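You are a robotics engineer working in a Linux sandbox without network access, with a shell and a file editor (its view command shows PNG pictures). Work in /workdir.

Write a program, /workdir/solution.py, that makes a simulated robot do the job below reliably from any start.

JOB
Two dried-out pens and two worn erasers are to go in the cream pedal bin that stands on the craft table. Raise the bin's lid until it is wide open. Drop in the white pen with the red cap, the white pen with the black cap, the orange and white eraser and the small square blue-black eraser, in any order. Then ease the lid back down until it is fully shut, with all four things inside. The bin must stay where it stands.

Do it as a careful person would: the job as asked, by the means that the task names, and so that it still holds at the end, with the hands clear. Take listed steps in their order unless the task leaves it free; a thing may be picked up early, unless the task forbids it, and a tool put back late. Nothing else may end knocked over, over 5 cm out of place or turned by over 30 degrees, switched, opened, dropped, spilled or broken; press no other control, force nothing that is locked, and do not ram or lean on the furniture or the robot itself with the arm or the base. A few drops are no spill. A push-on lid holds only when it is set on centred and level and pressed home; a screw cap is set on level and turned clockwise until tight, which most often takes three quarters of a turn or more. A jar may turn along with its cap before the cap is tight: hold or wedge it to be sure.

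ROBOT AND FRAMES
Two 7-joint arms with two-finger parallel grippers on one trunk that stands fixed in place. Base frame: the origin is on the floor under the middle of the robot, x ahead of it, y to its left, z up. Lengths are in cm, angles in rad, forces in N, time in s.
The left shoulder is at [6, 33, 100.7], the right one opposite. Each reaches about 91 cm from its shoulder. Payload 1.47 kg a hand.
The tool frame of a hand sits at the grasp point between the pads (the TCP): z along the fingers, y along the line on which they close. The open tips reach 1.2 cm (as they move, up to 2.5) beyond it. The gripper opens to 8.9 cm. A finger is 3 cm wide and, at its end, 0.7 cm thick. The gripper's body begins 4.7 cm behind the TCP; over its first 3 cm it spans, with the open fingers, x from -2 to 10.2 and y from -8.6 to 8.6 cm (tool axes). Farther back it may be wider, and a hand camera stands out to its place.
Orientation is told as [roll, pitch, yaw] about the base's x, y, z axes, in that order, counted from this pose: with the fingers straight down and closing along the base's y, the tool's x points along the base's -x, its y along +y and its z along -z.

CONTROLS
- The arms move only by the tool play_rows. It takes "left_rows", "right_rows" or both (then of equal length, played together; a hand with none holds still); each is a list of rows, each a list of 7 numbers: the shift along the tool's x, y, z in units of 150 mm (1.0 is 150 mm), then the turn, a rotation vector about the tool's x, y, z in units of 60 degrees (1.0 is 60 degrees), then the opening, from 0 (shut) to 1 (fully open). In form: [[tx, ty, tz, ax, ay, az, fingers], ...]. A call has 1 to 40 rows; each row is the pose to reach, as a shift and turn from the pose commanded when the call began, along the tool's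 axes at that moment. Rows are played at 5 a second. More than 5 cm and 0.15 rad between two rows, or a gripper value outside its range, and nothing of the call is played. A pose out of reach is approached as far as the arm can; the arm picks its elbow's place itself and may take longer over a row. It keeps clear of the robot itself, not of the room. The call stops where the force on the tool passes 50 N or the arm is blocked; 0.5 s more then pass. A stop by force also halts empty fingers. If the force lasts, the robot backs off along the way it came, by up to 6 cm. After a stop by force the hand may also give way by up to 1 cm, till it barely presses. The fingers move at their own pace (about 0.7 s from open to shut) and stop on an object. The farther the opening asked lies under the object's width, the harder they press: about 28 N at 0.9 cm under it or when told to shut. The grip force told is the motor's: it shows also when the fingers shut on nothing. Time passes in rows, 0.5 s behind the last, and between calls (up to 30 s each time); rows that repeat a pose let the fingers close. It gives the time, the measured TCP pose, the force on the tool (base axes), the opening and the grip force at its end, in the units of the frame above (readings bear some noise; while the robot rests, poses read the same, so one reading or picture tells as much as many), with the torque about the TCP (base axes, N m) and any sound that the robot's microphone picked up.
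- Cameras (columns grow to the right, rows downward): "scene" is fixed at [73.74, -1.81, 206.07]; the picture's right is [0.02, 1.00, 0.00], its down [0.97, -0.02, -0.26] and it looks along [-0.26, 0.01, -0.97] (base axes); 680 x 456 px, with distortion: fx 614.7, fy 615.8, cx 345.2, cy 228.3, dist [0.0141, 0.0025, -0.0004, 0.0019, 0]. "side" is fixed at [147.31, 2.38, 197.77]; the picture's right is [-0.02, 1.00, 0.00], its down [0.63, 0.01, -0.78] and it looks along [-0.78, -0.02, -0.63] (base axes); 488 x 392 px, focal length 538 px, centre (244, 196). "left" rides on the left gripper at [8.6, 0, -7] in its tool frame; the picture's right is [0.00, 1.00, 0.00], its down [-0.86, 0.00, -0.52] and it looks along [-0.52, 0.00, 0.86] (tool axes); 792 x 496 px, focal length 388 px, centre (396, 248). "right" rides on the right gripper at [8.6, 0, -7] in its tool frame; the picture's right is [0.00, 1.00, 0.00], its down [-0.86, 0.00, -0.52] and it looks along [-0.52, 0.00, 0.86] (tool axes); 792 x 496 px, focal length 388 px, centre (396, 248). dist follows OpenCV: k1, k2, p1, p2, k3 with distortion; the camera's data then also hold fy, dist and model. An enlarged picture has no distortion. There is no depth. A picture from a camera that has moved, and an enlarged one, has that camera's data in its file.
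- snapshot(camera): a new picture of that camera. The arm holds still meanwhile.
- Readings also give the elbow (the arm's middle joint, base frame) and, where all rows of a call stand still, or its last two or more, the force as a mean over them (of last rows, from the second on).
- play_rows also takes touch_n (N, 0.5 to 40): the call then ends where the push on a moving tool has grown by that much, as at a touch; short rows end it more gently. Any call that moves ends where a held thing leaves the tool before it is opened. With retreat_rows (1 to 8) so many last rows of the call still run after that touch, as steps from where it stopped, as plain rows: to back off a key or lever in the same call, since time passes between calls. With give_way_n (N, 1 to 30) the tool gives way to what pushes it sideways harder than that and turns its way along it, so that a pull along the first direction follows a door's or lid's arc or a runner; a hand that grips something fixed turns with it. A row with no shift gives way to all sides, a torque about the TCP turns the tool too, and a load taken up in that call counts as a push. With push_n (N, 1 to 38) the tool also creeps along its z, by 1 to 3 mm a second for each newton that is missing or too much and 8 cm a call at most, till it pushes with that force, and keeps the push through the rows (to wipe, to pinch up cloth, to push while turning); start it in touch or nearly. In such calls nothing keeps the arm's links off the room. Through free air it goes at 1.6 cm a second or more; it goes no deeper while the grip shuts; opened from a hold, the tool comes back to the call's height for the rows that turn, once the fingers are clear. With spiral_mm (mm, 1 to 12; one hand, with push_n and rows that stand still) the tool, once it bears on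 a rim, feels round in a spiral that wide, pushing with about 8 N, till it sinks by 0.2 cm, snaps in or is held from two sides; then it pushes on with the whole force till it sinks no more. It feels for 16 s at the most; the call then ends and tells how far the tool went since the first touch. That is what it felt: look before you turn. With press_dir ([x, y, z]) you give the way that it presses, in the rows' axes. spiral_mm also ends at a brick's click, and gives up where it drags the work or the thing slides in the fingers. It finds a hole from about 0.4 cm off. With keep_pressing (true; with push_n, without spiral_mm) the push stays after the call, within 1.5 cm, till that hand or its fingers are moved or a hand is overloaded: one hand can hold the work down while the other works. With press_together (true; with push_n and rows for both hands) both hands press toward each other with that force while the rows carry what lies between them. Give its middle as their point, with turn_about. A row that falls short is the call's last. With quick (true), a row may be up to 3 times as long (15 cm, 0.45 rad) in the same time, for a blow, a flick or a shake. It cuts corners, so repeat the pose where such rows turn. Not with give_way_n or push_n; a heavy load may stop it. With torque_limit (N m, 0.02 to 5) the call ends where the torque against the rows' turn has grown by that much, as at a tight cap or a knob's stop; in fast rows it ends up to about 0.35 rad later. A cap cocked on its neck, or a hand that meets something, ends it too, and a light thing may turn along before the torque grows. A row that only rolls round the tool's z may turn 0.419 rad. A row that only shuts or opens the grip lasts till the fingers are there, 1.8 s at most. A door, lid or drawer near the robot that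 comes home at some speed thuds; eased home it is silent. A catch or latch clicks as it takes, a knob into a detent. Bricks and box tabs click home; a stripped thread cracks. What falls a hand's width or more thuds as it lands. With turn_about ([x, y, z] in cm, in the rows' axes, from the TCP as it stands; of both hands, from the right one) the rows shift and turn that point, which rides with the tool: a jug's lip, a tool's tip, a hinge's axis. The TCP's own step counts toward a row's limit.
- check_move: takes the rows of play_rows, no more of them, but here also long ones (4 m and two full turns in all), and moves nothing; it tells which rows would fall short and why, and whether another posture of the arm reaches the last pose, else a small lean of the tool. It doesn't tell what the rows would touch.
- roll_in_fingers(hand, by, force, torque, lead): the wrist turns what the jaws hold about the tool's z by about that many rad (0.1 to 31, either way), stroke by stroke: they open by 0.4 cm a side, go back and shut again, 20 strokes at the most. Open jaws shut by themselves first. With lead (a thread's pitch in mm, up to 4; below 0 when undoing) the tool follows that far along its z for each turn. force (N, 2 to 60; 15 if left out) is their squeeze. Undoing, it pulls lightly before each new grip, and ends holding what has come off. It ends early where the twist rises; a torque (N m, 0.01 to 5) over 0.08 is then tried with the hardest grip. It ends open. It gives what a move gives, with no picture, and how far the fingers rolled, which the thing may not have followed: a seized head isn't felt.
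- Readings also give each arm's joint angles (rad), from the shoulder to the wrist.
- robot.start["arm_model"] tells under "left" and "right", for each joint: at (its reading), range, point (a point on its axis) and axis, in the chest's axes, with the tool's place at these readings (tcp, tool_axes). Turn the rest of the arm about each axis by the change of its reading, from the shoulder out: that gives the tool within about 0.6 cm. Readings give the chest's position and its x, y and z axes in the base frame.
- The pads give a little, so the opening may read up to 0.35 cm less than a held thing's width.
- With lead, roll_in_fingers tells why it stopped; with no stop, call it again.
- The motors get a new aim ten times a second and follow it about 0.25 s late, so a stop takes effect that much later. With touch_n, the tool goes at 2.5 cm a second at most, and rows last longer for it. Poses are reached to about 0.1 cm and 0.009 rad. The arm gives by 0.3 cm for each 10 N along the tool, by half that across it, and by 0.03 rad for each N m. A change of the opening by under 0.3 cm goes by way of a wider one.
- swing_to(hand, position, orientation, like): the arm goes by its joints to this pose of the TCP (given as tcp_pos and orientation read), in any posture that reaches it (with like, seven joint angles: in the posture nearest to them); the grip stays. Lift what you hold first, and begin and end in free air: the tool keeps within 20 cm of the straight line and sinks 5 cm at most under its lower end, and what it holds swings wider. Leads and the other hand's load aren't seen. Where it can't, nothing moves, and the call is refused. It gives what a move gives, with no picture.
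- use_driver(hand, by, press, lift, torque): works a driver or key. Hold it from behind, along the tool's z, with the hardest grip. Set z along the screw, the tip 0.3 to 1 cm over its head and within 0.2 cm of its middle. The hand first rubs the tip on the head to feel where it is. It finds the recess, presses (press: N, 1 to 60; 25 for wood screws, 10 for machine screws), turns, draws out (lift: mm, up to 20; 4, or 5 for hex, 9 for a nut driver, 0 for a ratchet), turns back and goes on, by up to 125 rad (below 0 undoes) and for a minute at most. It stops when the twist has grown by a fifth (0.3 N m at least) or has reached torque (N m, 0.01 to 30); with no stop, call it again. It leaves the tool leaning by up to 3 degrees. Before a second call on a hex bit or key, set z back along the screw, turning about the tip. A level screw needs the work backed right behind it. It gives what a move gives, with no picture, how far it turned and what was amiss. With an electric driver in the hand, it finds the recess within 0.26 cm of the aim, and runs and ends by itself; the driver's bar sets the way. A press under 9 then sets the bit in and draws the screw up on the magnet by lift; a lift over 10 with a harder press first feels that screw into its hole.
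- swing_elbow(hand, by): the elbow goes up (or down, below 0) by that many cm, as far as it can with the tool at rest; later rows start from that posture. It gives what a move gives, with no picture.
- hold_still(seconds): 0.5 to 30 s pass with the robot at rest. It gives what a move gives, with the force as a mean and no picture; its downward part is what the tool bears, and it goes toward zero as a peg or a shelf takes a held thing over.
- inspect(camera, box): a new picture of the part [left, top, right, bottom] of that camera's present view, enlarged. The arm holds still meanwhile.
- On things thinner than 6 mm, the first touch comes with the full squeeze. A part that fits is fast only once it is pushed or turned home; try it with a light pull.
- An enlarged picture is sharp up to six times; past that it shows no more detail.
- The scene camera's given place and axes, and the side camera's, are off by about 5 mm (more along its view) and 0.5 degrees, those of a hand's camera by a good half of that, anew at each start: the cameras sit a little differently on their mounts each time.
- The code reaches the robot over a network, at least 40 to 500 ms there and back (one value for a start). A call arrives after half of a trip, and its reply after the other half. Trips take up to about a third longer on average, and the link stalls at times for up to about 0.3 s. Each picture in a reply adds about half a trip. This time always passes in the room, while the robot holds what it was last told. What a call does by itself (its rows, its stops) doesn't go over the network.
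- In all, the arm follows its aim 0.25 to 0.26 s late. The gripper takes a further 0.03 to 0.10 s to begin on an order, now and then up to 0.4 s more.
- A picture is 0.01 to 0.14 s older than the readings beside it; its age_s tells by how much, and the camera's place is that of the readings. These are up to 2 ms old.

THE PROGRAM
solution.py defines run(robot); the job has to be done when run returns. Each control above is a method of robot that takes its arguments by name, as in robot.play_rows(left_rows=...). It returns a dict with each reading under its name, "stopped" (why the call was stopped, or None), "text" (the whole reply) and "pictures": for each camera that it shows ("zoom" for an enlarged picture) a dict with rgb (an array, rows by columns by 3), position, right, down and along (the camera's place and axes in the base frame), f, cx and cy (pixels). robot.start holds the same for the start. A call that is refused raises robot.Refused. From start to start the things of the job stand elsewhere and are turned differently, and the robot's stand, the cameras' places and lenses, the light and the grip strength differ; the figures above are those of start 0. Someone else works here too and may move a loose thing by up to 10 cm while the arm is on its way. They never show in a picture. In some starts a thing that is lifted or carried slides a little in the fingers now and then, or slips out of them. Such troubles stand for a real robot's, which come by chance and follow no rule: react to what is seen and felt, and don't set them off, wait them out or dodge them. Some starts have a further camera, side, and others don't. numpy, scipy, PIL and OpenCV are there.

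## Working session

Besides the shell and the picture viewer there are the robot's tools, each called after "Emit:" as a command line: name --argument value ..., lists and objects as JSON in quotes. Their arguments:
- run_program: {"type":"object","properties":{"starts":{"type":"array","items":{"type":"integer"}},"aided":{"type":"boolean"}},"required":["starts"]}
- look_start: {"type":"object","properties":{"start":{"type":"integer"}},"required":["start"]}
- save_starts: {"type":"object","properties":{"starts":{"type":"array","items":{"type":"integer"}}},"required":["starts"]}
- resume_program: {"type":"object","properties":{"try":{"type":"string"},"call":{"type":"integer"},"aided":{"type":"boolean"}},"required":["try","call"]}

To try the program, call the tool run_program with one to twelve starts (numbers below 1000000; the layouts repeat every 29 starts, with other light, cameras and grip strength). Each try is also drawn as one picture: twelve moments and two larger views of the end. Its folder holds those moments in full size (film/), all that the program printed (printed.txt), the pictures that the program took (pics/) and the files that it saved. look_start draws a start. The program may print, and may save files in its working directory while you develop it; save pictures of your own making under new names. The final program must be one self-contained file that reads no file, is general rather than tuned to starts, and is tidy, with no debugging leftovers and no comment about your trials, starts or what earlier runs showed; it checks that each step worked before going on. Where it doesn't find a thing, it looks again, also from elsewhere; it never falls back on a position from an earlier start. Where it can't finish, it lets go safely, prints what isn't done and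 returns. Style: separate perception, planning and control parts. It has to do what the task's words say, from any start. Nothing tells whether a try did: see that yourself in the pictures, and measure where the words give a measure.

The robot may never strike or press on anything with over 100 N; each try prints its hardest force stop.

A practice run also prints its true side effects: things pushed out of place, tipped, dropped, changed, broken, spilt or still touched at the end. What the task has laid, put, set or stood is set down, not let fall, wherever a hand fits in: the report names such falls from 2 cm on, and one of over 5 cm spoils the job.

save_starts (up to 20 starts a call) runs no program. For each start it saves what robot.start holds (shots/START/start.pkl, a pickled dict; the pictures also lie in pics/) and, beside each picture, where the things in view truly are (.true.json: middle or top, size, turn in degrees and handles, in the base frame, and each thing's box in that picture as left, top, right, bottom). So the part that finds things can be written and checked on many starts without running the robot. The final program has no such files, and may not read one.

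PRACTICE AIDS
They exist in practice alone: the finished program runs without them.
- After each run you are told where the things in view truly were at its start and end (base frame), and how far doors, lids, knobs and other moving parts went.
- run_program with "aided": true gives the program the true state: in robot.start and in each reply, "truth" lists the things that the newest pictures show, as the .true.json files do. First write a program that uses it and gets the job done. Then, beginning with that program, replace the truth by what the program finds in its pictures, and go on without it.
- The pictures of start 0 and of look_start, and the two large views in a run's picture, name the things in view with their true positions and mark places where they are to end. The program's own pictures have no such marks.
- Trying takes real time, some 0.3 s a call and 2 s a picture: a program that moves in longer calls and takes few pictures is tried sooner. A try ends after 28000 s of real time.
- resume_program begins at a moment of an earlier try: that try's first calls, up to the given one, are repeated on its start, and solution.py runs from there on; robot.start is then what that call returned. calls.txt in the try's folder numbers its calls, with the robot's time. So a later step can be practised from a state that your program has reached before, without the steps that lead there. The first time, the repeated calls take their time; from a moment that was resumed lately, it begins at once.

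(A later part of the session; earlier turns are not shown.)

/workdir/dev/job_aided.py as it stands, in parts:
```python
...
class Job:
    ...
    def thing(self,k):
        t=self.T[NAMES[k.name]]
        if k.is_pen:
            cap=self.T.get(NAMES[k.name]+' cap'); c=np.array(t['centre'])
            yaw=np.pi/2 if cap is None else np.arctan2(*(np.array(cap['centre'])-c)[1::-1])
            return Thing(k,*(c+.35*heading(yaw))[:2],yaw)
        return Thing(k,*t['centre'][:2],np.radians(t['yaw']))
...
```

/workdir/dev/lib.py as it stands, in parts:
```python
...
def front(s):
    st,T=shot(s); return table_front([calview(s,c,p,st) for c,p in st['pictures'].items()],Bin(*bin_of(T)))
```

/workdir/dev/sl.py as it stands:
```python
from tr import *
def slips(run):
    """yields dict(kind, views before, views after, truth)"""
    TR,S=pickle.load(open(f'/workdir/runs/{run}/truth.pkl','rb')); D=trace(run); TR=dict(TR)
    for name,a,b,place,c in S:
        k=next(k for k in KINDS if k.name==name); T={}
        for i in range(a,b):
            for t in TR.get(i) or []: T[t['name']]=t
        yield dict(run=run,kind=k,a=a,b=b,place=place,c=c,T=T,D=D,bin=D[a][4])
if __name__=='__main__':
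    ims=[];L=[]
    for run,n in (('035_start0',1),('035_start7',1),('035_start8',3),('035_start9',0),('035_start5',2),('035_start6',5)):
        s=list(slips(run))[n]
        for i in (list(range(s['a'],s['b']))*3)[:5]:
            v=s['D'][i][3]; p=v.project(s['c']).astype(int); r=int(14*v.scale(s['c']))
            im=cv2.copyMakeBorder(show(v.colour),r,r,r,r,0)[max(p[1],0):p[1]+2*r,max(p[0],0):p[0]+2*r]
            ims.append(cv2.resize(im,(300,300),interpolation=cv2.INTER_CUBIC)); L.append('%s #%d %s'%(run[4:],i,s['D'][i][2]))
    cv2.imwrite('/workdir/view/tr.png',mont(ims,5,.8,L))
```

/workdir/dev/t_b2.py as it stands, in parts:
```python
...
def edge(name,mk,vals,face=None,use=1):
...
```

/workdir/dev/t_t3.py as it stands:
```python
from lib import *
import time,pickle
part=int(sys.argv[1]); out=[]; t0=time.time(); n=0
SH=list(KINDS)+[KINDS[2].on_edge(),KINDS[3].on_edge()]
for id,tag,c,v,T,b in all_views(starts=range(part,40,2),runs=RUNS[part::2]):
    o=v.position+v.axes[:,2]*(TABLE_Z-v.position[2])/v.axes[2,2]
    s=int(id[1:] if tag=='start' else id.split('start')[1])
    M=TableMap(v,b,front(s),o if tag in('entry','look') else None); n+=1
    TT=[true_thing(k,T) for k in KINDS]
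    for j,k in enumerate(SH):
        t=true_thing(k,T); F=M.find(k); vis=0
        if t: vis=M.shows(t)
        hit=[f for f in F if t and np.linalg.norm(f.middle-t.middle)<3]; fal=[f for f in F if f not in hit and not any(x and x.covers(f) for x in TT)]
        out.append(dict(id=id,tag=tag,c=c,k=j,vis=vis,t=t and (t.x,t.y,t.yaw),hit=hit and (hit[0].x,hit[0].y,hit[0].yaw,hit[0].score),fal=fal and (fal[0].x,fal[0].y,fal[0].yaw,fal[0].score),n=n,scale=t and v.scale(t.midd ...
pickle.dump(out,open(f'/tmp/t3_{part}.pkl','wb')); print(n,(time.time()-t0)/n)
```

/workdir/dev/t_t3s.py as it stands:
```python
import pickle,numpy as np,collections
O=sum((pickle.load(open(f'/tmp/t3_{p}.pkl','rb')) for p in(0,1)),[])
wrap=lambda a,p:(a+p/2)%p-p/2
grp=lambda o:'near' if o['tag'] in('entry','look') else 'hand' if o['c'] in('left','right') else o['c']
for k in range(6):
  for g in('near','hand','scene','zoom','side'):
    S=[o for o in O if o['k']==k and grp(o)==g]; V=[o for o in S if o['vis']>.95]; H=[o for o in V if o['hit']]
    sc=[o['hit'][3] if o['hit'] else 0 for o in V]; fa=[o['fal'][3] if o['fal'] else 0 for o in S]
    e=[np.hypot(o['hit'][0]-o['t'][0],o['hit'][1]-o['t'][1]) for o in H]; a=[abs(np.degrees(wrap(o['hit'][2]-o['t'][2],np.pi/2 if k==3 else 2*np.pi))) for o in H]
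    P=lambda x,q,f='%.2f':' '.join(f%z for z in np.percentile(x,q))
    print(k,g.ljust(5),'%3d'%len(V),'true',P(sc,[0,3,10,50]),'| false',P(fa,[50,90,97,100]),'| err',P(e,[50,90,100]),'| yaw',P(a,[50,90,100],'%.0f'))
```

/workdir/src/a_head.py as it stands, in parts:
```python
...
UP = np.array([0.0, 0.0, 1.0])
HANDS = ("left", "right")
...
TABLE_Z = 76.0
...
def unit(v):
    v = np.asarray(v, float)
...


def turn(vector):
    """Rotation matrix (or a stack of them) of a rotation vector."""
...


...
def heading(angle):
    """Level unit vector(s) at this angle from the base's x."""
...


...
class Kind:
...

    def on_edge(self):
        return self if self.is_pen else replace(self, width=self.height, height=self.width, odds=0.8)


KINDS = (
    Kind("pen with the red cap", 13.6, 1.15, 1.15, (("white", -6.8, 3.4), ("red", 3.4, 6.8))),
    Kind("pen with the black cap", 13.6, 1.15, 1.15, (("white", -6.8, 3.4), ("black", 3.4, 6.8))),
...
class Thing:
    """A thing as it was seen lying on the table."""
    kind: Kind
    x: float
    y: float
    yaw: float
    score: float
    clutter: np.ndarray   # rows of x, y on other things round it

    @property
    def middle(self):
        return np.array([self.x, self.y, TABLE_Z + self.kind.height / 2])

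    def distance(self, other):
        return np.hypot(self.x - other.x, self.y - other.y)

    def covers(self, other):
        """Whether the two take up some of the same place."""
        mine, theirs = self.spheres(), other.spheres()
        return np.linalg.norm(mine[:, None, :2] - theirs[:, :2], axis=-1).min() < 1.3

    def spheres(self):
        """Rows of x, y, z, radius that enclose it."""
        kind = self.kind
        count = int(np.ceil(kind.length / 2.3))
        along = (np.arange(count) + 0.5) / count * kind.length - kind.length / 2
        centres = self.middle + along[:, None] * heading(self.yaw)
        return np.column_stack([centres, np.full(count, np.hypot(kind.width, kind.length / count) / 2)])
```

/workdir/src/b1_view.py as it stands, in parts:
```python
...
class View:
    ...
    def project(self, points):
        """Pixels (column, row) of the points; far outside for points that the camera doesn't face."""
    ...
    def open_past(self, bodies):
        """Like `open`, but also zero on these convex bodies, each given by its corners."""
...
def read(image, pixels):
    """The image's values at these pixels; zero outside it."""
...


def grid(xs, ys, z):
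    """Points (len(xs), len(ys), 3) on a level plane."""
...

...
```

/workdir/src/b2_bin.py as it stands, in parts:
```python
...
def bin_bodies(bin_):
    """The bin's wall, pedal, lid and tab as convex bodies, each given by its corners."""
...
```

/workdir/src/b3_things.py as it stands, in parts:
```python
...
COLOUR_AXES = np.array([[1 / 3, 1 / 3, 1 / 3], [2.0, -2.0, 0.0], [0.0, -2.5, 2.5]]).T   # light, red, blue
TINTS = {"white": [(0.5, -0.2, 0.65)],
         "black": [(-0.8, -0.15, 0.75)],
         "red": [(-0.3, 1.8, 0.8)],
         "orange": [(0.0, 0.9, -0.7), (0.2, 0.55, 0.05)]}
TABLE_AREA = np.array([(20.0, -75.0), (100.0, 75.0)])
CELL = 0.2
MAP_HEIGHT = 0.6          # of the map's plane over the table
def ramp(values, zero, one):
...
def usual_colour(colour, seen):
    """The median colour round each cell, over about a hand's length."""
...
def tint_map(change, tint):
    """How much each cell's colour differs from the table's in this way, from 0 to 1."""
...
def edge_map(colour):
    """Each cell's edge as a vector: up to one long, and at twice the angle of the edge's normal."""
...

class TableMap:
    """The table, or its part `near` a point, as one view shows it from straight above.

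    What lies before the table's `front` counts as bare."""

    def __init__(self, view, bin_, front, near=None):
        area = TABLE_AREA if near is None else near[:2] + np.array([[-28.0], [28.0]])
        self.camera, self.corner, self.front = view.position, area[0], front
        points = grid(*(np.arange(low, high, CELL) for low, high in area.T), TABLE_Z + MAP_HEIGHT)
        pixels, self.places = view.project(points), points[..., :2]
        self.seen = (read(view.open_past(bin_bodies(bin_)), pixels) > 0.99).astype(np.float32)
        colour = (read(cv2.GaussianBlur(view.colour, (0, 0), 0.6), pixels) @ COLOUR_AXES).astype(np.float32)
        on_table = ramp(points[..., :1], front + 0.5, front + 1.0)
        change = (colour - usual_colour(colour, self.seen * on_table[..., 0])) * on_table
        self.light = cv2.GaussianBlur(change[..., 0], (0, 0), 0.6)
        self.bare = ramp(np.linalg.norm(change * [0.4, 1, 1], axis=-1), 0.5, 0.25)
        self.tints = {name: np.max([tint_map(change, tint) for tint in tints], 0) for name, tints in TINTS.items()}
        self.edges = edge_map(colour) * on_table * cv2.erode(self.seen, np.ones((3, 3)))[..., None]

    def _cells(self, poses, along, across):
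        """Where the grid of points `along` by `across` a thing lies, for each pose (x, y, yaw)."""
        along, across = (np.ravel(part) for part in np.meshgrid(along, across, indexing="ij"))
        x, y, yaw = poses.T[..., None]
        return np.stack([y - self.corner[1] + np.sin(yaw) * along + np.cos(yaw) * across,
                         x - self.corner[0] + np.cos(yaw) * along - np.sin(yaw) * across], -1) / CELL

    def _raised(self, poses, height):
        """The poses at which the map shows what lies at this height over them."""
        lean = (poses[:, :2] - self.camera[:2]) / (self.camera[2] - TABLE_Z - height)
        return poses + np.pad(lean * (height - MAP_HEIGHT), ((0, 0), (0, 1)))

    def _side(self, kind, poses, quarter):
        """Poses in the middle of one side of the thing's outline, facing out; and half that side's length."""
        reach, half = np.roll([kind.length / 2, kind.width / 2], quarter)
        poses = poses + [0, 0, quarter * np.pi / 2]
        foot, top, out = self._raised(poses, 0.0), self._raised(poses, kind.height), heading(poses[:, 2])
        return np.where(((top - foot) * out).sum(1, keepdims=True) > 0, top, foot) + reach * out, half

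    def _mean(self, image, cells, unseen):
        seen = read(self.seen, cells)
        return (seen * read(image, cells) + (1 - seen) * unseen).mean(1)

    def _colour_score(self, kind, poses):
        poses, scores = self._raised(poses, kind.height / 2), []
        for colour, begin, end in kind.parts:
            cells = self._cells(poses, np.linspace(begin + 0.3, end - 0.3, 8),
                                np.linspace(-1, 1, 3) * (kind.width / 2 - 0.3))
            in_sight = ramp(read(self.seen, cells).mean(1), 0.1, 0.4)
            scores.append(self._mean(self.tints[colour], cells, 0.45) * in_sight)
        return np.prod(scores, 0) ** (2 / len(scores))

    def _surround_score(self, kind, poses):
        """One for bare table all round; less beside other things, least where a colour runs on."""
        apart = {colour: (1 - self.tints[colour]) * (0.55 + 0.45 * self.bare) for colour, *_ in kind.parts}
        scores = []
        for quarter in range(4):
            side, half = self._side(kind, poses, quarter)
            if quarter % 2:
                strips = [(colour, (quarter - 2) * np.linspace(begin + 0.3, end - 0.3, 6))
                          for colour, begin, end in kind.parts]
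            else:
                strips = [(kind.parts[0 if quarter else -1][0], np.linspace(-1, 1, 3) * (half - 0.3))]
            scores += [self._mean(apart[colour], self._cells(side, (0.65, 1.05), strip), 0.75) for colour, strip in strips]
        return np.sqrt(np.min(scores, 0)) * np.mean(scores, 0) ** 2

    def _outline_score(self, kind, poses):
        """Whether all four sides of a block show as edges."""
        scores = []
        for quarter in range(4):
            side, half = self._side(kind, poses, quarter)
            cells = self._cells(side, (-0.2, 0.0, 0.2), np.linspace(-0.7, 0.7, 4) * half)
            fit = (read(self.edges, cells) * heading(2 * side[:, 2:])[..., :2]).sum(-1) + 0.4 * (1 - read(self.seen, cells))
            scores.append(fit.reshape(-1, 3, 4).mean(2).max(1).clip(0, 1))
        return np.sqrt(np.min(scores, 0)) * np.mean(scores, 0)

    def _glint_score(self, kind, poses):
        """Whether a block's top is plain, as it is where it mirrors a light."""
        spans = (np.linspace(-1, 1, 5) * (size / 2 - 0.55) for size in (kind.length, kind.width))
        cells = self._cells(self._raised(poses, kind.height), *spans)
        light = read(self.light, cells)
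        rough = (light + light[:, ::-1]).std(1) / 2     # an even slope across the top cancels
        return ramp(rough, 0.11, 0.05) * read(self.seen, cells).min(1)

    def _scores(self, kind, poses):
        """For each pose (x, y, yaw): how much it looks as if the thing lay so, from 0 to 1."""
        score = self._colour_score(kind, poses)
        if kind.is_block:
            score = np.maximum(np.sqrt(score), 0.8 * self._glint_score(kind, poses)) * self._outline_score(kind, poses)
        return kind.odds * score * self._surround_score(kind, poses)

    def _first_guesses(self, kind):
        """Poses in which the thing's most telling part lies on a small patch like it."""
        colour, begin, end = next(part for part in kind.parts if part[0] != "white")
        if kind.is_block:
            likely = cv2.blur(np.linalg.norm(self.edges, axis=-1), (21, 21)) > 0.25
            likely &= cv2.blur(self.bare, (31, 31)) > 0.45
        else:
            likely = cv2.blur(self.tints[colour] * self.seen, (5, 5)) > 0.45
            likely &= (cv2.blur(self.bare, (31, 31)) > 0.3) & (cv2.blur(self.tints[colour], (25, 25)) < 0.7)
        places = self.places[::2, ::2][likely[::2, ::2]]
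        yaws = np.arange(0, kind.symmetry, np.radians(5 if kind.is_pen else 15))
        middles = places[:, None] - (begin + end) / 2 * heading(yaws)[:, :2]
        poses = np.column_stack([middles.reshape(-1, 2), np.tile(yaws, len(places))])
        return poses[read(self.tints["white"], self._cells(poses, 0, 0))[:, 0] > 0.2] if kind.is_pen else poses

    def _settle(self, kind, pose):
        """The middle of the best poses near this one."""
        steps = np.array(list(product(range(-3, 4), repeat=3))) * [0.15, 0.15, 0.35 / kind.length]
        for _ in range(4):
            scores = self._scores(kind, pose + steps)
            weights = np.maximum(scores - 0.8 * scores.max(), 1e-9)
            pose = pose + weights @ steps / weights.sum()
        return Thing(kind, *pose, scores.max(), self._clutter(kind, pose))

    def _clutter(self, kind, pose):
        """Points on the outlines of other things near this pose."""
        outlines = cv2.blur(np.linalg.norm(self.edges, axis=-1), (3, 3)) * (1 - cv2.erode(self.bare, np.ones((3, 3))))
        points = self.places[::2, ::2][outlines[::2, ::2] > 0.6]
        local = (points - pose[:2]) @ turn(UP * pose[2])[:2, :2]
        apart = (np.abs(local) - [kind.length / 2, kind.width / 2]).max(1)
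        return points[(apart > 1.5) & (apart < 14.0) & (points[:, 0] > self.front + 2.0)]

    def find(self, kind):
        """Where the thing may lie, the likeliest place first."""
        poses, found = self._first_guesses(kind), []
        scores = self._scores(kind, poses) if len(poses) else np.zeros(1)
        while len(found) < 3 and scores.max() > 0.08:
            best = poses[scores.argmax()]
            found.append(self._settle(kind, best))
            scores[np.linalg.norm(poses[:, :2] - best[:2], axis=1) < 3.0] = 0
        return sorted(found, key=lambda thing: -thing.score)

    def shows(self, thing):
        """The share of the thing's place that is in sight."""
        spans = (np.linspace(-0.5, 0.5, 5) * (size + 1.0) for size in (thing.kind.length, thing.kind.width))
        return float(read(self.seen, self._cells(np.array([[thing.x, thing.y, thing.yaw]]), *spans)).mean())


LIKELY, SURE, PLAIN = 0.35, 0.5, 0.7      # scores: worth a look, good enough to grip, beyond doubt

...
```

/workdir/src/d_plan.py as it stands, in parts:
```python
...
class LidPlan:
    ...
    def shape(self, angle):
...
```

```bash
cd /workdir && python - <<'EOF'
import re
p='src/a_head.py'; s=open(p).read()
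s=s.replace('''    clutter: np.ndarray   # rows of x, y on other things round it

    @property
    def middle(self):
        return np.array([self.x, self.y, TABLE_Z + self.kind.height / 2])
''','''    clutter: np.ndarray   # rows of x, y on other things round it
    level: float = 0.0    # of what it rests on, over the table

    @property
    def foot(self):
        return np.array([self.x, self.y, TABLE_Z + self.level])

    @property
    def middle(self):
        return self.foot + UP * self.kind.height / 2
''')
open(p,'w').write(s)

p='src/b3_things.py'; s=open(p).read()
a=s.index('class TableMap:'); b=s.index('LIKELY, SURE, PLAIN')
new='''class TableMap:
    """The table, or its part `near` a point, as one view shows it from straight above.

    A thing's poses are rows of x, y, yaw and level. What lies before the table's `front` counts as bare."""

    LEVELS = (0.0,)

    def __init__(self, view, bin_, front, near=None):
        area = TABLE_AREA if near is None else near[:2] + np.array([[-28.0], [28.0]])
        self.camera, self.corner, self.front = view.position, area[0], front
        points = grid(*(np.arange(low, high, CELL) for low, high in area.T), TABLE_Z + MAP_HEIGHT)
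        pixels, self.places = view.project(points), points[..., :2]
        self.seen = (read(view.open_past(bin_bodies(bin_)), pixels) > 0.99).astype(np.float32)
        colour = (read(cv2.GaussianBlur(view.colour, (0, 0), 0.6), pixels) @ COLOUR_AXES).astype(np.float32)
        change, edges = self._against_table(colour, ramp(points[..., :1], front + 0.5, front + 1.0))
        self.light = cv2.GaussianBlur(change[..., 0], (0, 0), 0.6)
        self.bare = ramp(np.linalg.norm(change * [0.4, 1, 1], axis=-1), 0.5, 0.25)
        self.tints = {name: np.max([tint_map(change, tint) for tint in tints], 0) for name, tints in TINTS.items()}
        self.edges = edges * cv2.erode(self.seen, np.ones((3, 3)))[..., None]

    def _against_table(self, colour, on_table):
        """How each cell's colour differs from the table's, and the edges."""
        return (colour - usual_colour(colour, self.seen * on_table[..., 0])) * on_table, edge_map(colour) * on_table

    def _cells(self, poses, along, across, height):
        """For each pose: where the map shows the grid of points `along` by `across` a thing, so high up on it."""
        along, across = (np.ravel(part) for part in np.meshgrid(along, across, indexing="ij"))
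        x, y, yaw, level = (poses - [*self.camera[:2], 0, 0]).T[..., None]
        swell = (self.camera[2] - TABLE_Z - MAP_HEIGHT) / (self.camera[2] - TABLE_Z - level - height)
        return (np.stack([(y + np.sin(yaw) * along + np.cos(yaw) * across) * swell,
                          (x + np.cos(yaw) * along - np.sin(yaw) * across) * swell], -1)
                + (self.camera[:2] - self.corner)[::-1]) / CELL

    def _side_cells(self, kind, poses, quarter, out, along):
        """Like `_cells`, for points `out` from one side of the thing's outline and `along` it."""
        poses, reach = poses + [0, 0, quarter * np.pi / 2, 0], (kind.width if quarter % 2 else kind.length) / 2
        faces_away = ((poses[:, :2] - self.camera[:2]) * heading(poses[:, 2])[:, :2]).sum(1, keepdims=True) > -reach
        return self._cells(poses, reach + np.array(out), along, kind.height * faces_away)

    def _mean(self, image, cells, unseen):
        seen = read(self.seen, cells)
        return (seen * read(image, cells) + (1 - seen) * unseen).mean(1)

    def _colour_score(self, kind, poses):
        scores = []
        for colour, begin, end in kind.parts:
            cells = self._cells(poses, np.linspace(begin + 0.3, end - 0.3, 8),
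                                np.linspace(-1, 1, 3) * (kind.width / 2 - 0.3), kind.height / 2)
            in_sight = ramp(read(self.seen, cells).mean(1), 0.1, 0.4)
            scores.append(self._mean(self.tints[colour], cells, 0.45) * in_sight)
        return np.prod(scores, 0) ** (2 / len(scores))

    def _surround_score(self, kind, poses):
        """One for bare table all round; less beside other things, least where a colour runs on."""
        apart = {colour: (1 - self.tints[colour]) * (0.55 + 0.45 * self.bare) for colour, *_ in kind.parts}
        scores = [self._mean(apart[colour], self._side_cells(kind, poses, quarter, (0.65, 1.05), strip), 0.75)
                  for quarter, colour, strip in kind.strips()]
        return np.sqrt(np.min(scores, 0)) * np.mean(scores, 0) ** 2

    def _outline_fits(self, kind, poses):
        """For each strip of the outline and each pose: how well it shows as an edge."""
        fits = []
        for quarter, _, strip in kind.strips():
            cells = self._side_cells(kind, poses, quarter, (-0.2, 0.0, 0.2), strip)
            fit = (read(self.edges, cells) * heading(2 * poses[:, 2:3] + quarter * np.pi)[..., :2]).sum(-1)
            fit += 0.4 * (1 - read(self.seen, cells))
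            fits.append(fit.reshape(len(poses), 3, -1).mean(2).max(1).clip(0, 1))
        return np.array(fits)

    def _glint_score(self, kind, poses):
        """Whether a block's top is plain, as it is where it mirrors a light."""
        spans = (np.linspace(-1, 1, 5) * (size / 2 - 0.55) for size in (kind.length, kind.width))
        cells = self._cells(poses, *spans, kind.height)
        light = read(self.light, cells)
        rough = (light + light[:, ::-1]).std(1) / 2     # an even slope across the top cancels
        return ramp(rough, 0.11, 0.05) * read(self.seen, cells).min(1)

    def _scores(self, kind, poses):
        """For each pose: how much it looks as if the thing lay so, from 0 to 1."""
        score = self._colour_score(kind, poses)
        if kind.is_block:
            outline = self._outline_fits(kind, poses)
            score = np.maximum(np.sqrt(score), 0.8 * self._glint_score(kind, poses))
            score *= np.sqrt(outline.min(0)) * outline.mean(0)
        return kind.odds * score * self._surround_score(kind, poses)

    def _worth_a_try(self, kind, colour):
        """Cells round which enough of the table is bare."""
        if kind.is_block:
            return cv2.blur(self.bare, (31, 31)) > 0.45
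        return (cv2.blur(self.bare, (31, 31)) > 0.3) & (cv2.blur(self.tints[colour], (25, 25)) < 0.7)

    def _first_guesses(self, kind):
        """Poses in which the thing's most telling part lies on a small patch like it."""
        colour, begin, end = next(part for part in kind.parts if part[0] != "white")
        if kind.is_block:
            likely = cv2.blur(np.linalg.norm(self.edges, axis=-1), (21, 21)) > 0.25
        else:
            likely = cv2.blur(self.tints[colour] * self.seen, (5, 5)) > 0.45
        places = self.places[::2, ::2][(likely & self._worth_a_try(kind, colour))[::2, ::2]]
        yaws = np.arange(0, kind.symmetry, np.radians(5 if kind.is_pen else 15))
        middles = places[:, None] - (begin + end) / 2 * heading(yaws)[:, :2]
        poses = np.column_stack([middles.reshape(-1, 2), np.tile(yaws, len(places)), np.zeros(middles.size // 2)])
        if kind.is_pen:
            return poses[read(self.tints["white"], self._cells(poses, 0, 0, MAP_HEIGHT))[:, 0] > 0.2]
        return poses

    def _at_levels(self, pose):
        """The pose at each of the levels, moved along its line of sight."""
        sight = self.camera - [*pose[:2], TABLE_Z + pose[3] + MAP_HEIGHT]
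        return pose + np.outer(np.array(self.LEVELS) - pose[3], [*sight[:2] / sight[2], 0, 1])

    def _settle(self, kind, pose):
        """The middle of the best poses near this one."""
        steps = np.array(list(product(*[range(-3, 4)] * 3, [0]))) * [0.15, 0.15, 0.35 / kind.length, 0]
        for _ in range(4):
            poses = (self._at_levels(pose)[:, None] + steps).reshape(-1, 4)
            scores = self._scores(kind, poses)
            pose = np.average(poses, 0, np.maximum(scores - 0.8 * scores.max(), 1e-9))
        return Thing(kind, *pose[:3], scores.max(), self._clutter(kind, pose), pose[3])

    def _clutter(self, kind, pose):
        """Points on the outlines of other things near this pose."""
        outlines = cv2.blur(np.linalg.norm(self.edges, axis=-1), (3, 3)) * (1 - cv2.erode(self.bare, np.ones((3, 3))))
        points = self.places[::2, ::2][outlines[::2, ::2] > 0.6]
        local = (points - self._at_levels(pose)[0, :2]) @ turn(UP * pose[2])[:2, :2]
        apart = (np.abs(local) - [kind.length / 2, kind.width / 2]).max(1)
        return points[(apart > 1.5) & (apart < 14.0) & (points[:, 0] > self.front + 2.0)]

    def find(self, kind):
        """Where the thing may lie, the likeliest place first."""
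        poses, found = self._first_guesses(kind), []
        scores = self._scores(kind, poses) if len(poses) else np.zeros(1)
        while len(found) < 3 and scores.max() > 0.08:
            best = poses[scores.argmax()]
            found.append(self._settle(kind, best))
            scores[np.linalg.norm(poses[:, :2] - best[:2], axis=1) < 3.0] = 0
        return sorted(found, key=lambda thing: -thing.score)

    def shows(self, thing):
        """The share of the thing's place that is in sight."""
        spans = (np.linspace(-0.5, 0.5, 5) * (size + 1.0) for size in (thing.kind.length, thing.kind.width))
        pose = np.array([[thing.x, thing.y, thing.yaw, thing.level]])
        return float(read(self.seen, self._cells(pose, *spans, MAP_HEIGHT)).mean())


def change_odds(before, after, bin_):
    """For each square cm of the table: the odds that a thing has come to it between two sets of fixed views."""
    points = grid(*(np.arange(low, high, 1.0) for low, high in TABLE_AREA.T), TABLE_Z + 1.5)
    changed, watched = np.zeros((2, *points.shape[:2]), np.float32)
    for old, new in zip(before, after):
        shown = old.open_past(bin_bodies(bin_)) * new.open_past(bin_bodies(bin_)) > 0.99
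        change = cv2.GaussianBlur(new.colour - old.colour, (0, 0), 1.0)
        change = np.abs(change - np.median(change[shown], 0)).max(-1) * shown
        pixels = new.project(points)
        changed = np.maximum(changed, read(cv2.dilate(ramp(change, 0.12, 0.25), np.ones((3, 3))), pixels))
        watched = np.maximum(watched, read(shown.astype(np.float32), pixels))
    return np.maximum(cv2.dilate(changed, np.ones((5, 5))), 0.7 * (1 - cv2.erode(watched, np.ones((5, 5)))))


class ClutterMap(TableMap):
    """A map for things that have fallen, and may lie among other things, on them or over the table's edge.

    In place of bare table it asks for a clear outline, and for `odds` as from `change_odds`.
    A thing's size in the picture tells its level."""

    LEVELS = np.arange(0.0, 5.0, 0.5)

    def __init__(self, view, bin_, front, near, odds):
        super().__init__(view, bin_, front, near)
        self.odds = odds

    def _against_table(self, colour, on_table):
        """The table is the least blue of the large surfaces."""
        colours = colour[self.seen * on_table[..., 0] > 0.99]
        table = np.median(colours[colours[:, 2] <= np.percentile(colours[:, 2], 40)], 0) if len(colours) else 0.0
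        return colour - table, edge_map(colour)

    def _odds_at(self, places):
        return read(self.odds, (places - TABLE_AREA[0])[..., ::-1])

    def _worth_a_try(self, kind, colour):
        return self._odds_at(self.places) > 0.3

    def _scores(self, kind, poses):
        score, outline = self._colour_score(kind, poses), self._outline_fits(kind, poses)
        if kind.is_block:
            score = np.maximum(np.sqrt(score), 0.8 * self._glint_score(kind, poses)) * np.sqrt(outline.min(0))
        prior = self._odds_at(poses[:, :2]) * (poses[:, 0] > self.front) * (1 - 0.02 * poses[:, 3])
        return kind.odds * prior * score * outline.mean(0) ** 1.5


'''
s=s[:a]+new+s[b:]
open(p,'w').write(s)

p='src/a_head.py'; s=open(p).read()
s=s.replace('''    def on_edge(self):
''','''    def strips(self):
        """Its outline in pieces: the side in quarter turns, the colour there, and points along the side."""
        strips = [(quarter, self.parts[part][0], np.linspace(-1, 1, 4) * (self.width / 2 - 0.3))
                  for quarter, part in ((0, -1), (2, 0))]
        return strips + [(quarter, colour, (quarter - 2) * np.linspace(begin + 0.35, end - 0.35, 6))
                         for quarter, (colour, begin, end) in product((1, 3), self.parts)]

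    def on_edge(self):
''')
open(p,'w').write(s)
EOF
cd dev && export OMP_NUM_THREADS=1 && (python t_t3.py 0 & python t_t3.py 1 & wait) && python t_t3s.py | head -20
```

```text
171 1.0986532495732892
179 1.1199746997662763
0 near   26 true 0.79 0.80 0.91 1.00 | false 0.00 0.00 0.01 0.16 | err 0.16 0.32 0.42 | yaw 1 1 1
0 hand   52 true 0.67 0.87 0.96 1.00 | false 0.00 0.17 0.21 0.34 | err 0.25 0.43 0.98 | yaw 0 1 1
0 scene  46 true 0.78 0.88 0.93 0.98 | false 0.14 0.25 0.26 0.26 | err 1.12 1.55 1.89 | yaw 1 1 1
0 zoom   14 true 0.86 0.89 0.94 0.99 | false 0.00 0.16 0.19 0.22 | err 1.19 1.35 1.57 | yaw 0 1 2
0 side   30 true 0.00 0.30 0.63 0.94 | false 0.00 0.16 0.24 0.25 | err 0.52 1.04 1.32 | yaw 1 2 3
1 near   22 true 0.77 0.78 0.80 0.97 | false 0.18 0.27 0.36 0.41 | err 0.25 0.47 0.55 | yaw 0 1 1
1 hand   46 true 0.84 0.93 1.00 1.00 | false 0.31 0.37 0.39 0.43 | err 0.26 0.46 0.63 | yaw 1 1 2
1 scene  38 true 0.87 0.91 0.94 0.99 | false 0.24 0.30 0.33 0.33 | err 0.76 1.24 1.56 | yaw 1 2 2
1 zoom    9 true 0.93 0.93 0.94 0.98 | false 0.21 0.26 0.30 0.33 | err 1.03 1.29 1.90 | yaw 1 2 2
1 side   24 true 0.33 0.55 0.73 0.92 | false 0.26 0.35 0.44 0.56 | err 0.53 0.91 1.12 | yaw 2 3 3
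2 near   29 true 0.82 0.82 0.93 1.00 | false 0.00 0.00 0.21 0.28 | err 0.24 0.58 0.72 | yaw 1 2 2
2 hand   56 true 0.70 0.80 0.89 1.00 | false 0.16 0.28 0.32 0.36 | err 0.28 0.54 0.94 | yaw 2 5 9
2 scene  44 true 0.75 0.75 0.90 0.99 | false 0.15 0.26 0.29 0.32 | err 1.07 1.48 1.94 | yaw 2 3 5
2 zoom   10 true 0.78 0.79 0.83 0.97 | false 0.00 0.17 0.23 0.27 | err 1.12 1.27 1.48 | yaw 2 3 4
2 side   31 true 0.39 0.64 0.84 0.98 | false 0.13 0.34 0.42 0.50 | err 0.55 1.00 1.50 | yaw 3 6 8
3 near   37 true 0.50 0.63 0.65 0.81 | false 0.00 0.14 0.20 0.27 | err 0.16 0.29 0.38 | yaw 1 2 3
3 hand   54 true 0.47 0.53 0.62 0.79 | false 0.19 0.28 0.31 0.47 | err 0.26 0.44 0.80 | yaw 1 2 4
3 scene  50 true 0.41 0.44 0.52 0.74 | false 0.21 0.26 0.34 0.34 | err 0.91 1.35 1.84 | yaw 1 2 3
3 zoom   13 true 0.60 0.61 0.61 0.82 | false 0.06 0.19 0.26 0.35 | err 1.05 1.18 1.80 | yaw 1 2 2
3 side   39 true 0.37 0.42 0.71 0.83 | false 0.21 0.35 0.39 0.42 | err 0.50 0.94 1.38 | yaw 1 2 4
```

```bash
cd /workdir && sed -i 's/(self.width \/ 2 - 0.3))$/(self.width \/ 2 - 0.4))/; s/np.linspace(begin + 0.35, end - 0.35, 6)/np.linspace(begin + 0.4, end - 0.4, 6)/' src/a_head.py && cd dev && cat > t_f1.py <<'EOF'
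"""ClutterMap on the dropped things."""
from sl import *
import time
def cases(pattern):
    for run in sorted(glob.glob('/workdir/runs/'+pattern)):
        run=os.path.basename(run)
        for s in slips(run):
            if s['c'] is None or s['c'][2]<76 or np.hypot(*(s['c']-s['bin'].foot)[:2])<12.5: continue
            D=s['D']; fixed=[e for e in D if e[2] in('side','scene') and e[1]>0]; cams=[e[2] for e in D[:4] if e[2] in('side','scene')]
            k=len(cams); before=[e[3] for e in fixed[1:1+k]]
            prev=[e for e in fixed[1:] if e[0]<s['a']]; before=[e[3] for e in prev[-k:]]
            s['odds']=change_odds(before,[e[3] for e in D[s['a']:s['a']+k]],s['bin']); s['front']=front(int(run.split('start')[1])%29)
            T=dict(s['T']); t=T[NAMES[s['kind'].name]]; s['true']=np.array(t['centre'])
            cap=T.get(NAMES[s['kind'].name]+' cap')
            if cap: s['true']=s['true']+.35*unit(np.array(cap['centre'])-s['true'])
            yield s
def found(s,i,cls):
    _,t,c,v,b,R=s['D'][i]; near=s['true'] if c in HANDS else None
    M=ClutterMap(v,b,s['front'],near,s['odds']) if cls else TableMap(v,b,s['front'],near)
    F=sorted((f for k in {s['kind'],s['kind'].on_edge()} for f in M.find(k)),key=lambda f:-f.score)
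    tol=1.5 if c in HANDS else 4
    def off(f):
        u=unit(s['true']-v.position); d=f.middle-s['true']; return np.linalg.norm(d-u*(d@u))
    hit=[f for f in F if off(f)<tol]; fal=[f for f in F if f not in hit and not(hit and hit[0].covers(f) and hit[0].score>f.score)]
    return M,hit and hit[0],fal and fal[0],M.shows(Thing(s['kind'],*s['true'][:2],hit[0].yaw if hit else 0,1,None))
if __name__=='__main__':
    part=int(sys.argv[1]); t0=time.time(); n=0
    for j,s in enumerate(cases(sys.argv[2])):
        if j%2!=part: continue
        out=[]
        for i in range(s['a'],s['b']):
            M,h,f,vis=found(s,i,1); n+=1; c=s['D'][i][2]
            if vis<.8 and not h: out.append('%s  -  f%.2f'%(c[:2],f.score if f else 0)); continue
            out.append('%s %.2f f%.2f'%(c[:2],h.score if h else 0,f.score if f else 0)+(' e%.1f z%+.1f'%(np.hypot(*(h.middle-s['true'])[:2]),h.middle[2]-s['true'][2]) if h and c in HANDS else ''))
        print('%2d %s #%2d %-3s z%.1f'%(j,s['run'][9:].ljust(2),s['a'],s['kind'].name.replace('pen with the ','')[:3],s['true'][2]-76.6),' | '.join(out),flush=True)
    print('99 time',(time.time()-t0)/n)
EOF
export OMP_NUM_THREADS=1; (python t_f1.py 0 '036*' & python t_f1.py 1 '036*' & wait) | sort -n
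```

```text
 0 10 #11 red z0.0 si  -  f0.00 | sc  -  f0.00 | ri 0.93 f0.00 e0.1 z+0.3 | ri 0.95 f0.00 e0.3 z+0.3
 1 10 #17 bla z1.2 si 0.54 f0.22 | sc 0.75 f0.23 | le 0.60 f0.27 e0.2 z-0.4 | le 0.65 f0.19 e0.2 z-0.5 | le 0.60 f0.17 e0.1 z-0.5
 2 10 #24 ora z1.2 si 0.49 f0.00 | sc 0.62 f0.00 | le 0.84 f0.00 e0.0 z-0.8 | le 0.80 f0.00 e0.4 z-0.7 | le 0.75 f0.00 e0.4 z-0.9
 3 11 #11 red z0.0 si  -  f0.00 | sc 0.80 f0.00 | ri 0.95 f0.00 e0.3 z+0.2 | ri 0.93 f0.00 e0.4 z+0.1
 4 11 #23 ora z0.0 si  -  f0.00 | sc 0.80 f0.00 | ri 0.95 f0.00 e0.3 z+0.6 | ri 0.96 f0.00 e0.3 z+0.5 | ri 0.91 f0.00 e0.1 z+0.4
 5 11 #30 blu z0.0 si 0.83 f0.10 | sc 0.53 f0.33 | ri 0.66 f0.52 e0.1 z+0.6 | ri 0.82 f0.00 e0.3 z+0.8 | ri 0.83 f0.47 e0.2 z+0.5
 6 13 #15 ora z1.2 si  -  f0.34 | sc 0.48 f0.44 | le 0.89 f0.12 e0.3 z-0.5 | le 0.88 f0.20 e0.3 z-0.5
 7 14 #11 red z1.2 si 0.58 f0.00 | sc 0.67 f0.00 | le 0.82 f0.00 e0.2 z-0.7 | le 0.77 f0.00 e0.4 z-0.6 | le 0.80 f0.00 e0.4 z-0.6
 8 14 #22 blu z5.1 si 0.67 f0.43 | sc 0.37 f0.62 | ri 0.70 f0.00 e1.0 z-3.7 | ri 0.74 f0.12 e0.7 z-4.1
 9 16 #11 red z1.2 si 0.41 f0.00 | sc 0.74 f0.00 | le 0.76 f0.00 e0.2 z-0.3 | le 0.90 f0.00 e0.2 z-0.6
10 16 #17 bla z0.0 si  -  f0.00 | sc 0.86 f0.00 | ri 0.94 f0.00 e0.1 z+0.3 | ri 0.94 f0.00 e0.1 z+0.3
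11 16 #23 ora z0.5 si  -  f0.00 | sc 0.64 f0.00 | ri 0.75 f0.00 e0.0 z+0.8 | ri 0.76 f0.00 e0.0 z+0.7
12 16 #29 blu z1.5 si 0.59 f0.23 | sc 0.60 f0.00 | le 0.74 f0.34 e0.1 z-1.0 | le 0.67 f0.27 e0.3 z-1.0 | le 0.77 f0.19 e0.3 z-0.9
13 18 #11 red z0.0 si 0.72 f0.27 | sc  -  f0.00 | le 0.94 f0.00 e0.1 z+0.2 | le 0.88 f0.00 e0.0 z+0.1 | le 0.88 f0.00 e0.2 z+0.2
14 18 #20 ora z1.5 si 0.89 f0.00 | sc 0.89 f0.00 | le 0.97 f0.00 e0.4 z-0.7 | le 0.97 f0.00 e0.3 z-0.8
15 21 #11 red z2.1 si 0.00 f0.00 | sc 0.71 f0.00 | le 0.83 f0.00 e0.3 z-0.5 | le 0.92 f0.20 e0.3 z-0.5
16 21 #17 bla z1.2 si 0.67 f0.19 | sc 0.77 f0.00 | le 0.84 f0.00 e0.2 z-0.5 | le 0.86 f0.00 e0.5 z-0.7
17 21 #23 ora z1.5 si 0.89 f0.00 | sc 0.91 f0.15 | le 0.94 f0.00 e0.3 z-0.5 | le 0.96 f0.15 e0.1 z-0.5
18 22 #15 ora z1.5 si 0.11 f0.28 | sc 0.73 f0.36 | le 0.92 f0.15 e0.2 z-0.8 | le 0.94 f0.00 e0.3 z-0.8
19 23 #11 red z0.0 si  -  f0.00 | sc 0.76 f0.00 | ri 0.92 f0.00 e0.2 z+0.2 | ri 0.91 f0.00 e0.2 z+0.2 | ri 0.89 f0.00 e0.2 z+0.1
20 23 #22 blu z0.8 si  -  f0.55 | sc 0.66 f0.67 | ri 0.45 f0.47 e0.6 z+1.2 | ri 0.55 f0.51 e0.2 z+1.1 | ri 0.70 f0.50 e0.3 z+0.9
21 25 #15 ora z1.5 si 0.83 f0.33 | sc  -  f0.00 | le 0.97 f0.00 e0.3 z-0.7 | le 0.97 f0.26 e0.1 z-0.6
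99 time 0.4541106905255999
99 time 0.5473544299602509
```

```bash
cd /workdir && python - <<'EOF'
p='src/b3_things.py'; s=open(p).read()
s=s.replace('''    LEVELS = (0.0,)

''','''    levels = (0.0,)

''')
s=s.replace('''    def _at_levels(self, pose):
        """The pose at each of the levels, moved along its line of sight."""
        sight = self.camera - [*pose[:2], TABLE_Z + pose[3] + MAP_HEIGHT]
        return pose + np.outer(np.array(self.LEVELS) - pose[3], [*sight[:2] / sight[2], 0, 1])
''','''    def _at_levels(self, pose, levels):
        """The pose at each of the levels, moved along its line of sight."""
        sight = self.camera - [*pose[:2], TABLE_Z + pose[3] + MAP_HEIGHT]
        return pose + np.outer(np.array(levels) - pose[3], [*sight[:2] / sight[2], 0, 1])
''')
s=s.replace('''(self._at_levels(pose)[:, None] + steps)''','''(self._at_levels(pose, self.levels)[:, None] + steps)''')
s=s.replace('''        return Thing(kind, *pose[:3], scores.max(), self._clutter(kind, pose), pose[3])
''','''        on_table, (x, y, yaw, level) = self._at_levels(pose, [0.0, max(pose[3], 0.0)])
        return Thing(kind, x, y, yaw, scores.max(), self._clutter(kind, on_table), level)
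''')
s=s.replace("(points - self._at_levels(pose)[0, :2])","(points - pose[:2])")
s=s.replace('''    LEVELS = np.arange(0.0, 5.0, 0.5)

''','')
s=s.replace('''        self.odds = odds
''','''        self.odds = odds
        if near is not None:
            self.levels = np.arange(-3.0, 8.0, 0.75)
''')
s=s.replace(''' * (poses[:, 0] > self.front) * (1 - 0.02 * poses[:, 3])''',''' * (poses[:, 0] > self.front)''')
open(p,'w').write(s)
EOF
cd dev; export OMP_NUM_THREADS=1; (python t_f1.py 0 '036*' & python t_f1.py 1 '036*' & wait) | sort -n
```

```text
 0 10 #11 red z0.0 si  -  f0.00 | sc  -  f0.00 | ri 0.95 f0.00 e0.2 z-0.0 | ri 0.96 f0.00 e0.2 z-0.0
 1 10 #17 bla z1.2 si 0.55 f0.23 | sc 0.75 f0.23 | le 0.59 f0.28 e0.2 z-0.4 | le 0.66 f0.24 e0.2 z-0.6 | le 0.59 f0.20 e0.1 z-0.4
 2 10 #24 ora z1.2 si 0.49 f0.00 | sc 0.62 f0.00 | le 0.87 f0.00 e0.1 z-1.2 | le 0.81 f0.00 e0.5 z-1.2 | le 0.84 f0.00 e0.6 z-1.2
 3 11 #11 red z0.0 si  -  f0.00 | sc 0.80 f0.00 | ri 0.97 f0.00 e0.4 z-0.0 | ri 0.95 f0.00 e0.4 z-0.0
 4 11 #23 ora z0.0 si  -  f0.00 | sc 0.80 f0.00 | ri 0.97 f0.00 e0.3 z+0.0 | ri 0.97 f0.00 e0.3 z+0.0 | ri 0.93 f0.00 e0.3 z+0.0
 5 11 #30 blu z0.0 si 0.83 f0.10 | sc 0.53 f0.33 | ri 0.69 f0.56 e0.2 z+0.0 | ri 0.83 f0.00 e0.2 z+0.0 | ri 0.88 f0.49 e0.2 z+0.0
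 6 13 #15 ora z1.2 si  -  f0.34 | sc 0.48 f0.44 | le 0.91 f0.13 e0.4 z-1.2 | le 0.89 f0.21 e0.6 z-1.2
 7 14 #11 red z1.2 si 0.58 f0.00 | sc 0.67 f0.00 | le 0.82 f0.00 e0.3 z-0.8 | le 0.77 f0.00 e0.4 z-0.7 | le 0.81 f0.00 e0.4 z-0.6
 8 14 #22 blu z5.1 si 0.66 f0.43 | sc 0.35 f0.62 | ri 0.79 f0.00 e1.7 z-5.1 | ri 0.78 f0.33 e0.8 z-5.1
 9 16 #11 red z1.2 si 0.41 f0.00 | sc 0.73 f0.00 | le 0.77 f0.00 e0.2 z-0.2 | le 0.90 f0.00 e0.2 z-0.5
10 16 #17 bla z0.0 si  -  f0.00 | sc 0.85 f0.00 | ri 0.95 f0.00 e0.1 z-0.0 | ri 0.95 f0.00 e0.1 z-0.0
11 16 #23 ora z0.5 si  -  f0.00 | sc 0.64 f0.00 | ri 0.75 f0.00 e0.1 z+0.0 | ri 0.76 f0.00 e0.0 z+0.0
12 16 #29 blu z1.5 si 0.59 f0.23 | sc 0.60 f0.00 | le 0.82 f0.35 e0.1 z-1.5 | le 0.77 f0.27 e0.4 z-1.5 | le 0.83 f0.19 e0.6 z-1.5
13 18 #11 red z0.0 si 0.71 f0.00 | sc  -  f0.00 | le 0.95 f0.00 e0.1 z-0.0 | le 0.91 f0.00 e0.1 z-0.0 | le 0.88 f0.00 e0.1 z-0.0
14 18 #20 ora z1.5 si 0.88 f0.00 | sc 0.89 f0.00 | le 0.98 f0.00 e0.8 z-1.5 | le 0.98 f0.00 e0.5 z-1.5
15 21 #11 red z2.1 si 0.00 f0.00 | sc 0.70 f0.00 | le 0.86 f0.00 e0.3 z-0.5 | le 0.94 f0.21 e0.3 z-0.4
16 21 #17 bla z1.2 si 0.67 f0.17 | sc 0.76 f0.00 | le 0.85 f0.00 e0.2 z-0.4 | le 0.86 f0.00 e0.5 z-0.7
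17 21 #23 ora z1.5 si 0.89 f0.00 | sc 0.91 f0.15 | le 0.94 f0.00 e0.5 z-1.5 | le 0.96 f0.16 e0.1 z-1.5
18 22 #15 ora z1.5 si 0.11 f0.28 | sc 0.73 f0.36 | le 0.92 f0.22 e0.3 z-1.5 | le 0.95 f0.00 e0.5 z-1.5
19 23 #11 red z0.0 si  -  f0.00 | sc 0.76 f0.00 | ri 0.93 f0.00 e0.2 z-0.0 | ri 0.93 f0.00 e0.2 z-0.0 | ri 0.91 f0.00 e0.2 z-0.0
20 23 #22 blu z0.8 si  -  f0.56 | sc 0.66 f0.65 | ri 0.45 f0.48 e0.5 z+0.7 | ri 0.59 f0.52 e0.3 z+0.0 | ri 0.71 f0.51 e0.2 z+0.0
21 25 #15 ora z1.5 si 0.84 f0.33 | sc  -  f0.00 | le 0.97 f0.00 e0.3 z-1.5 | le 0.97 f0.36 e0.2 z-1.5
99 time 0.44527993883405415
99 time 0.5113676289717356
```

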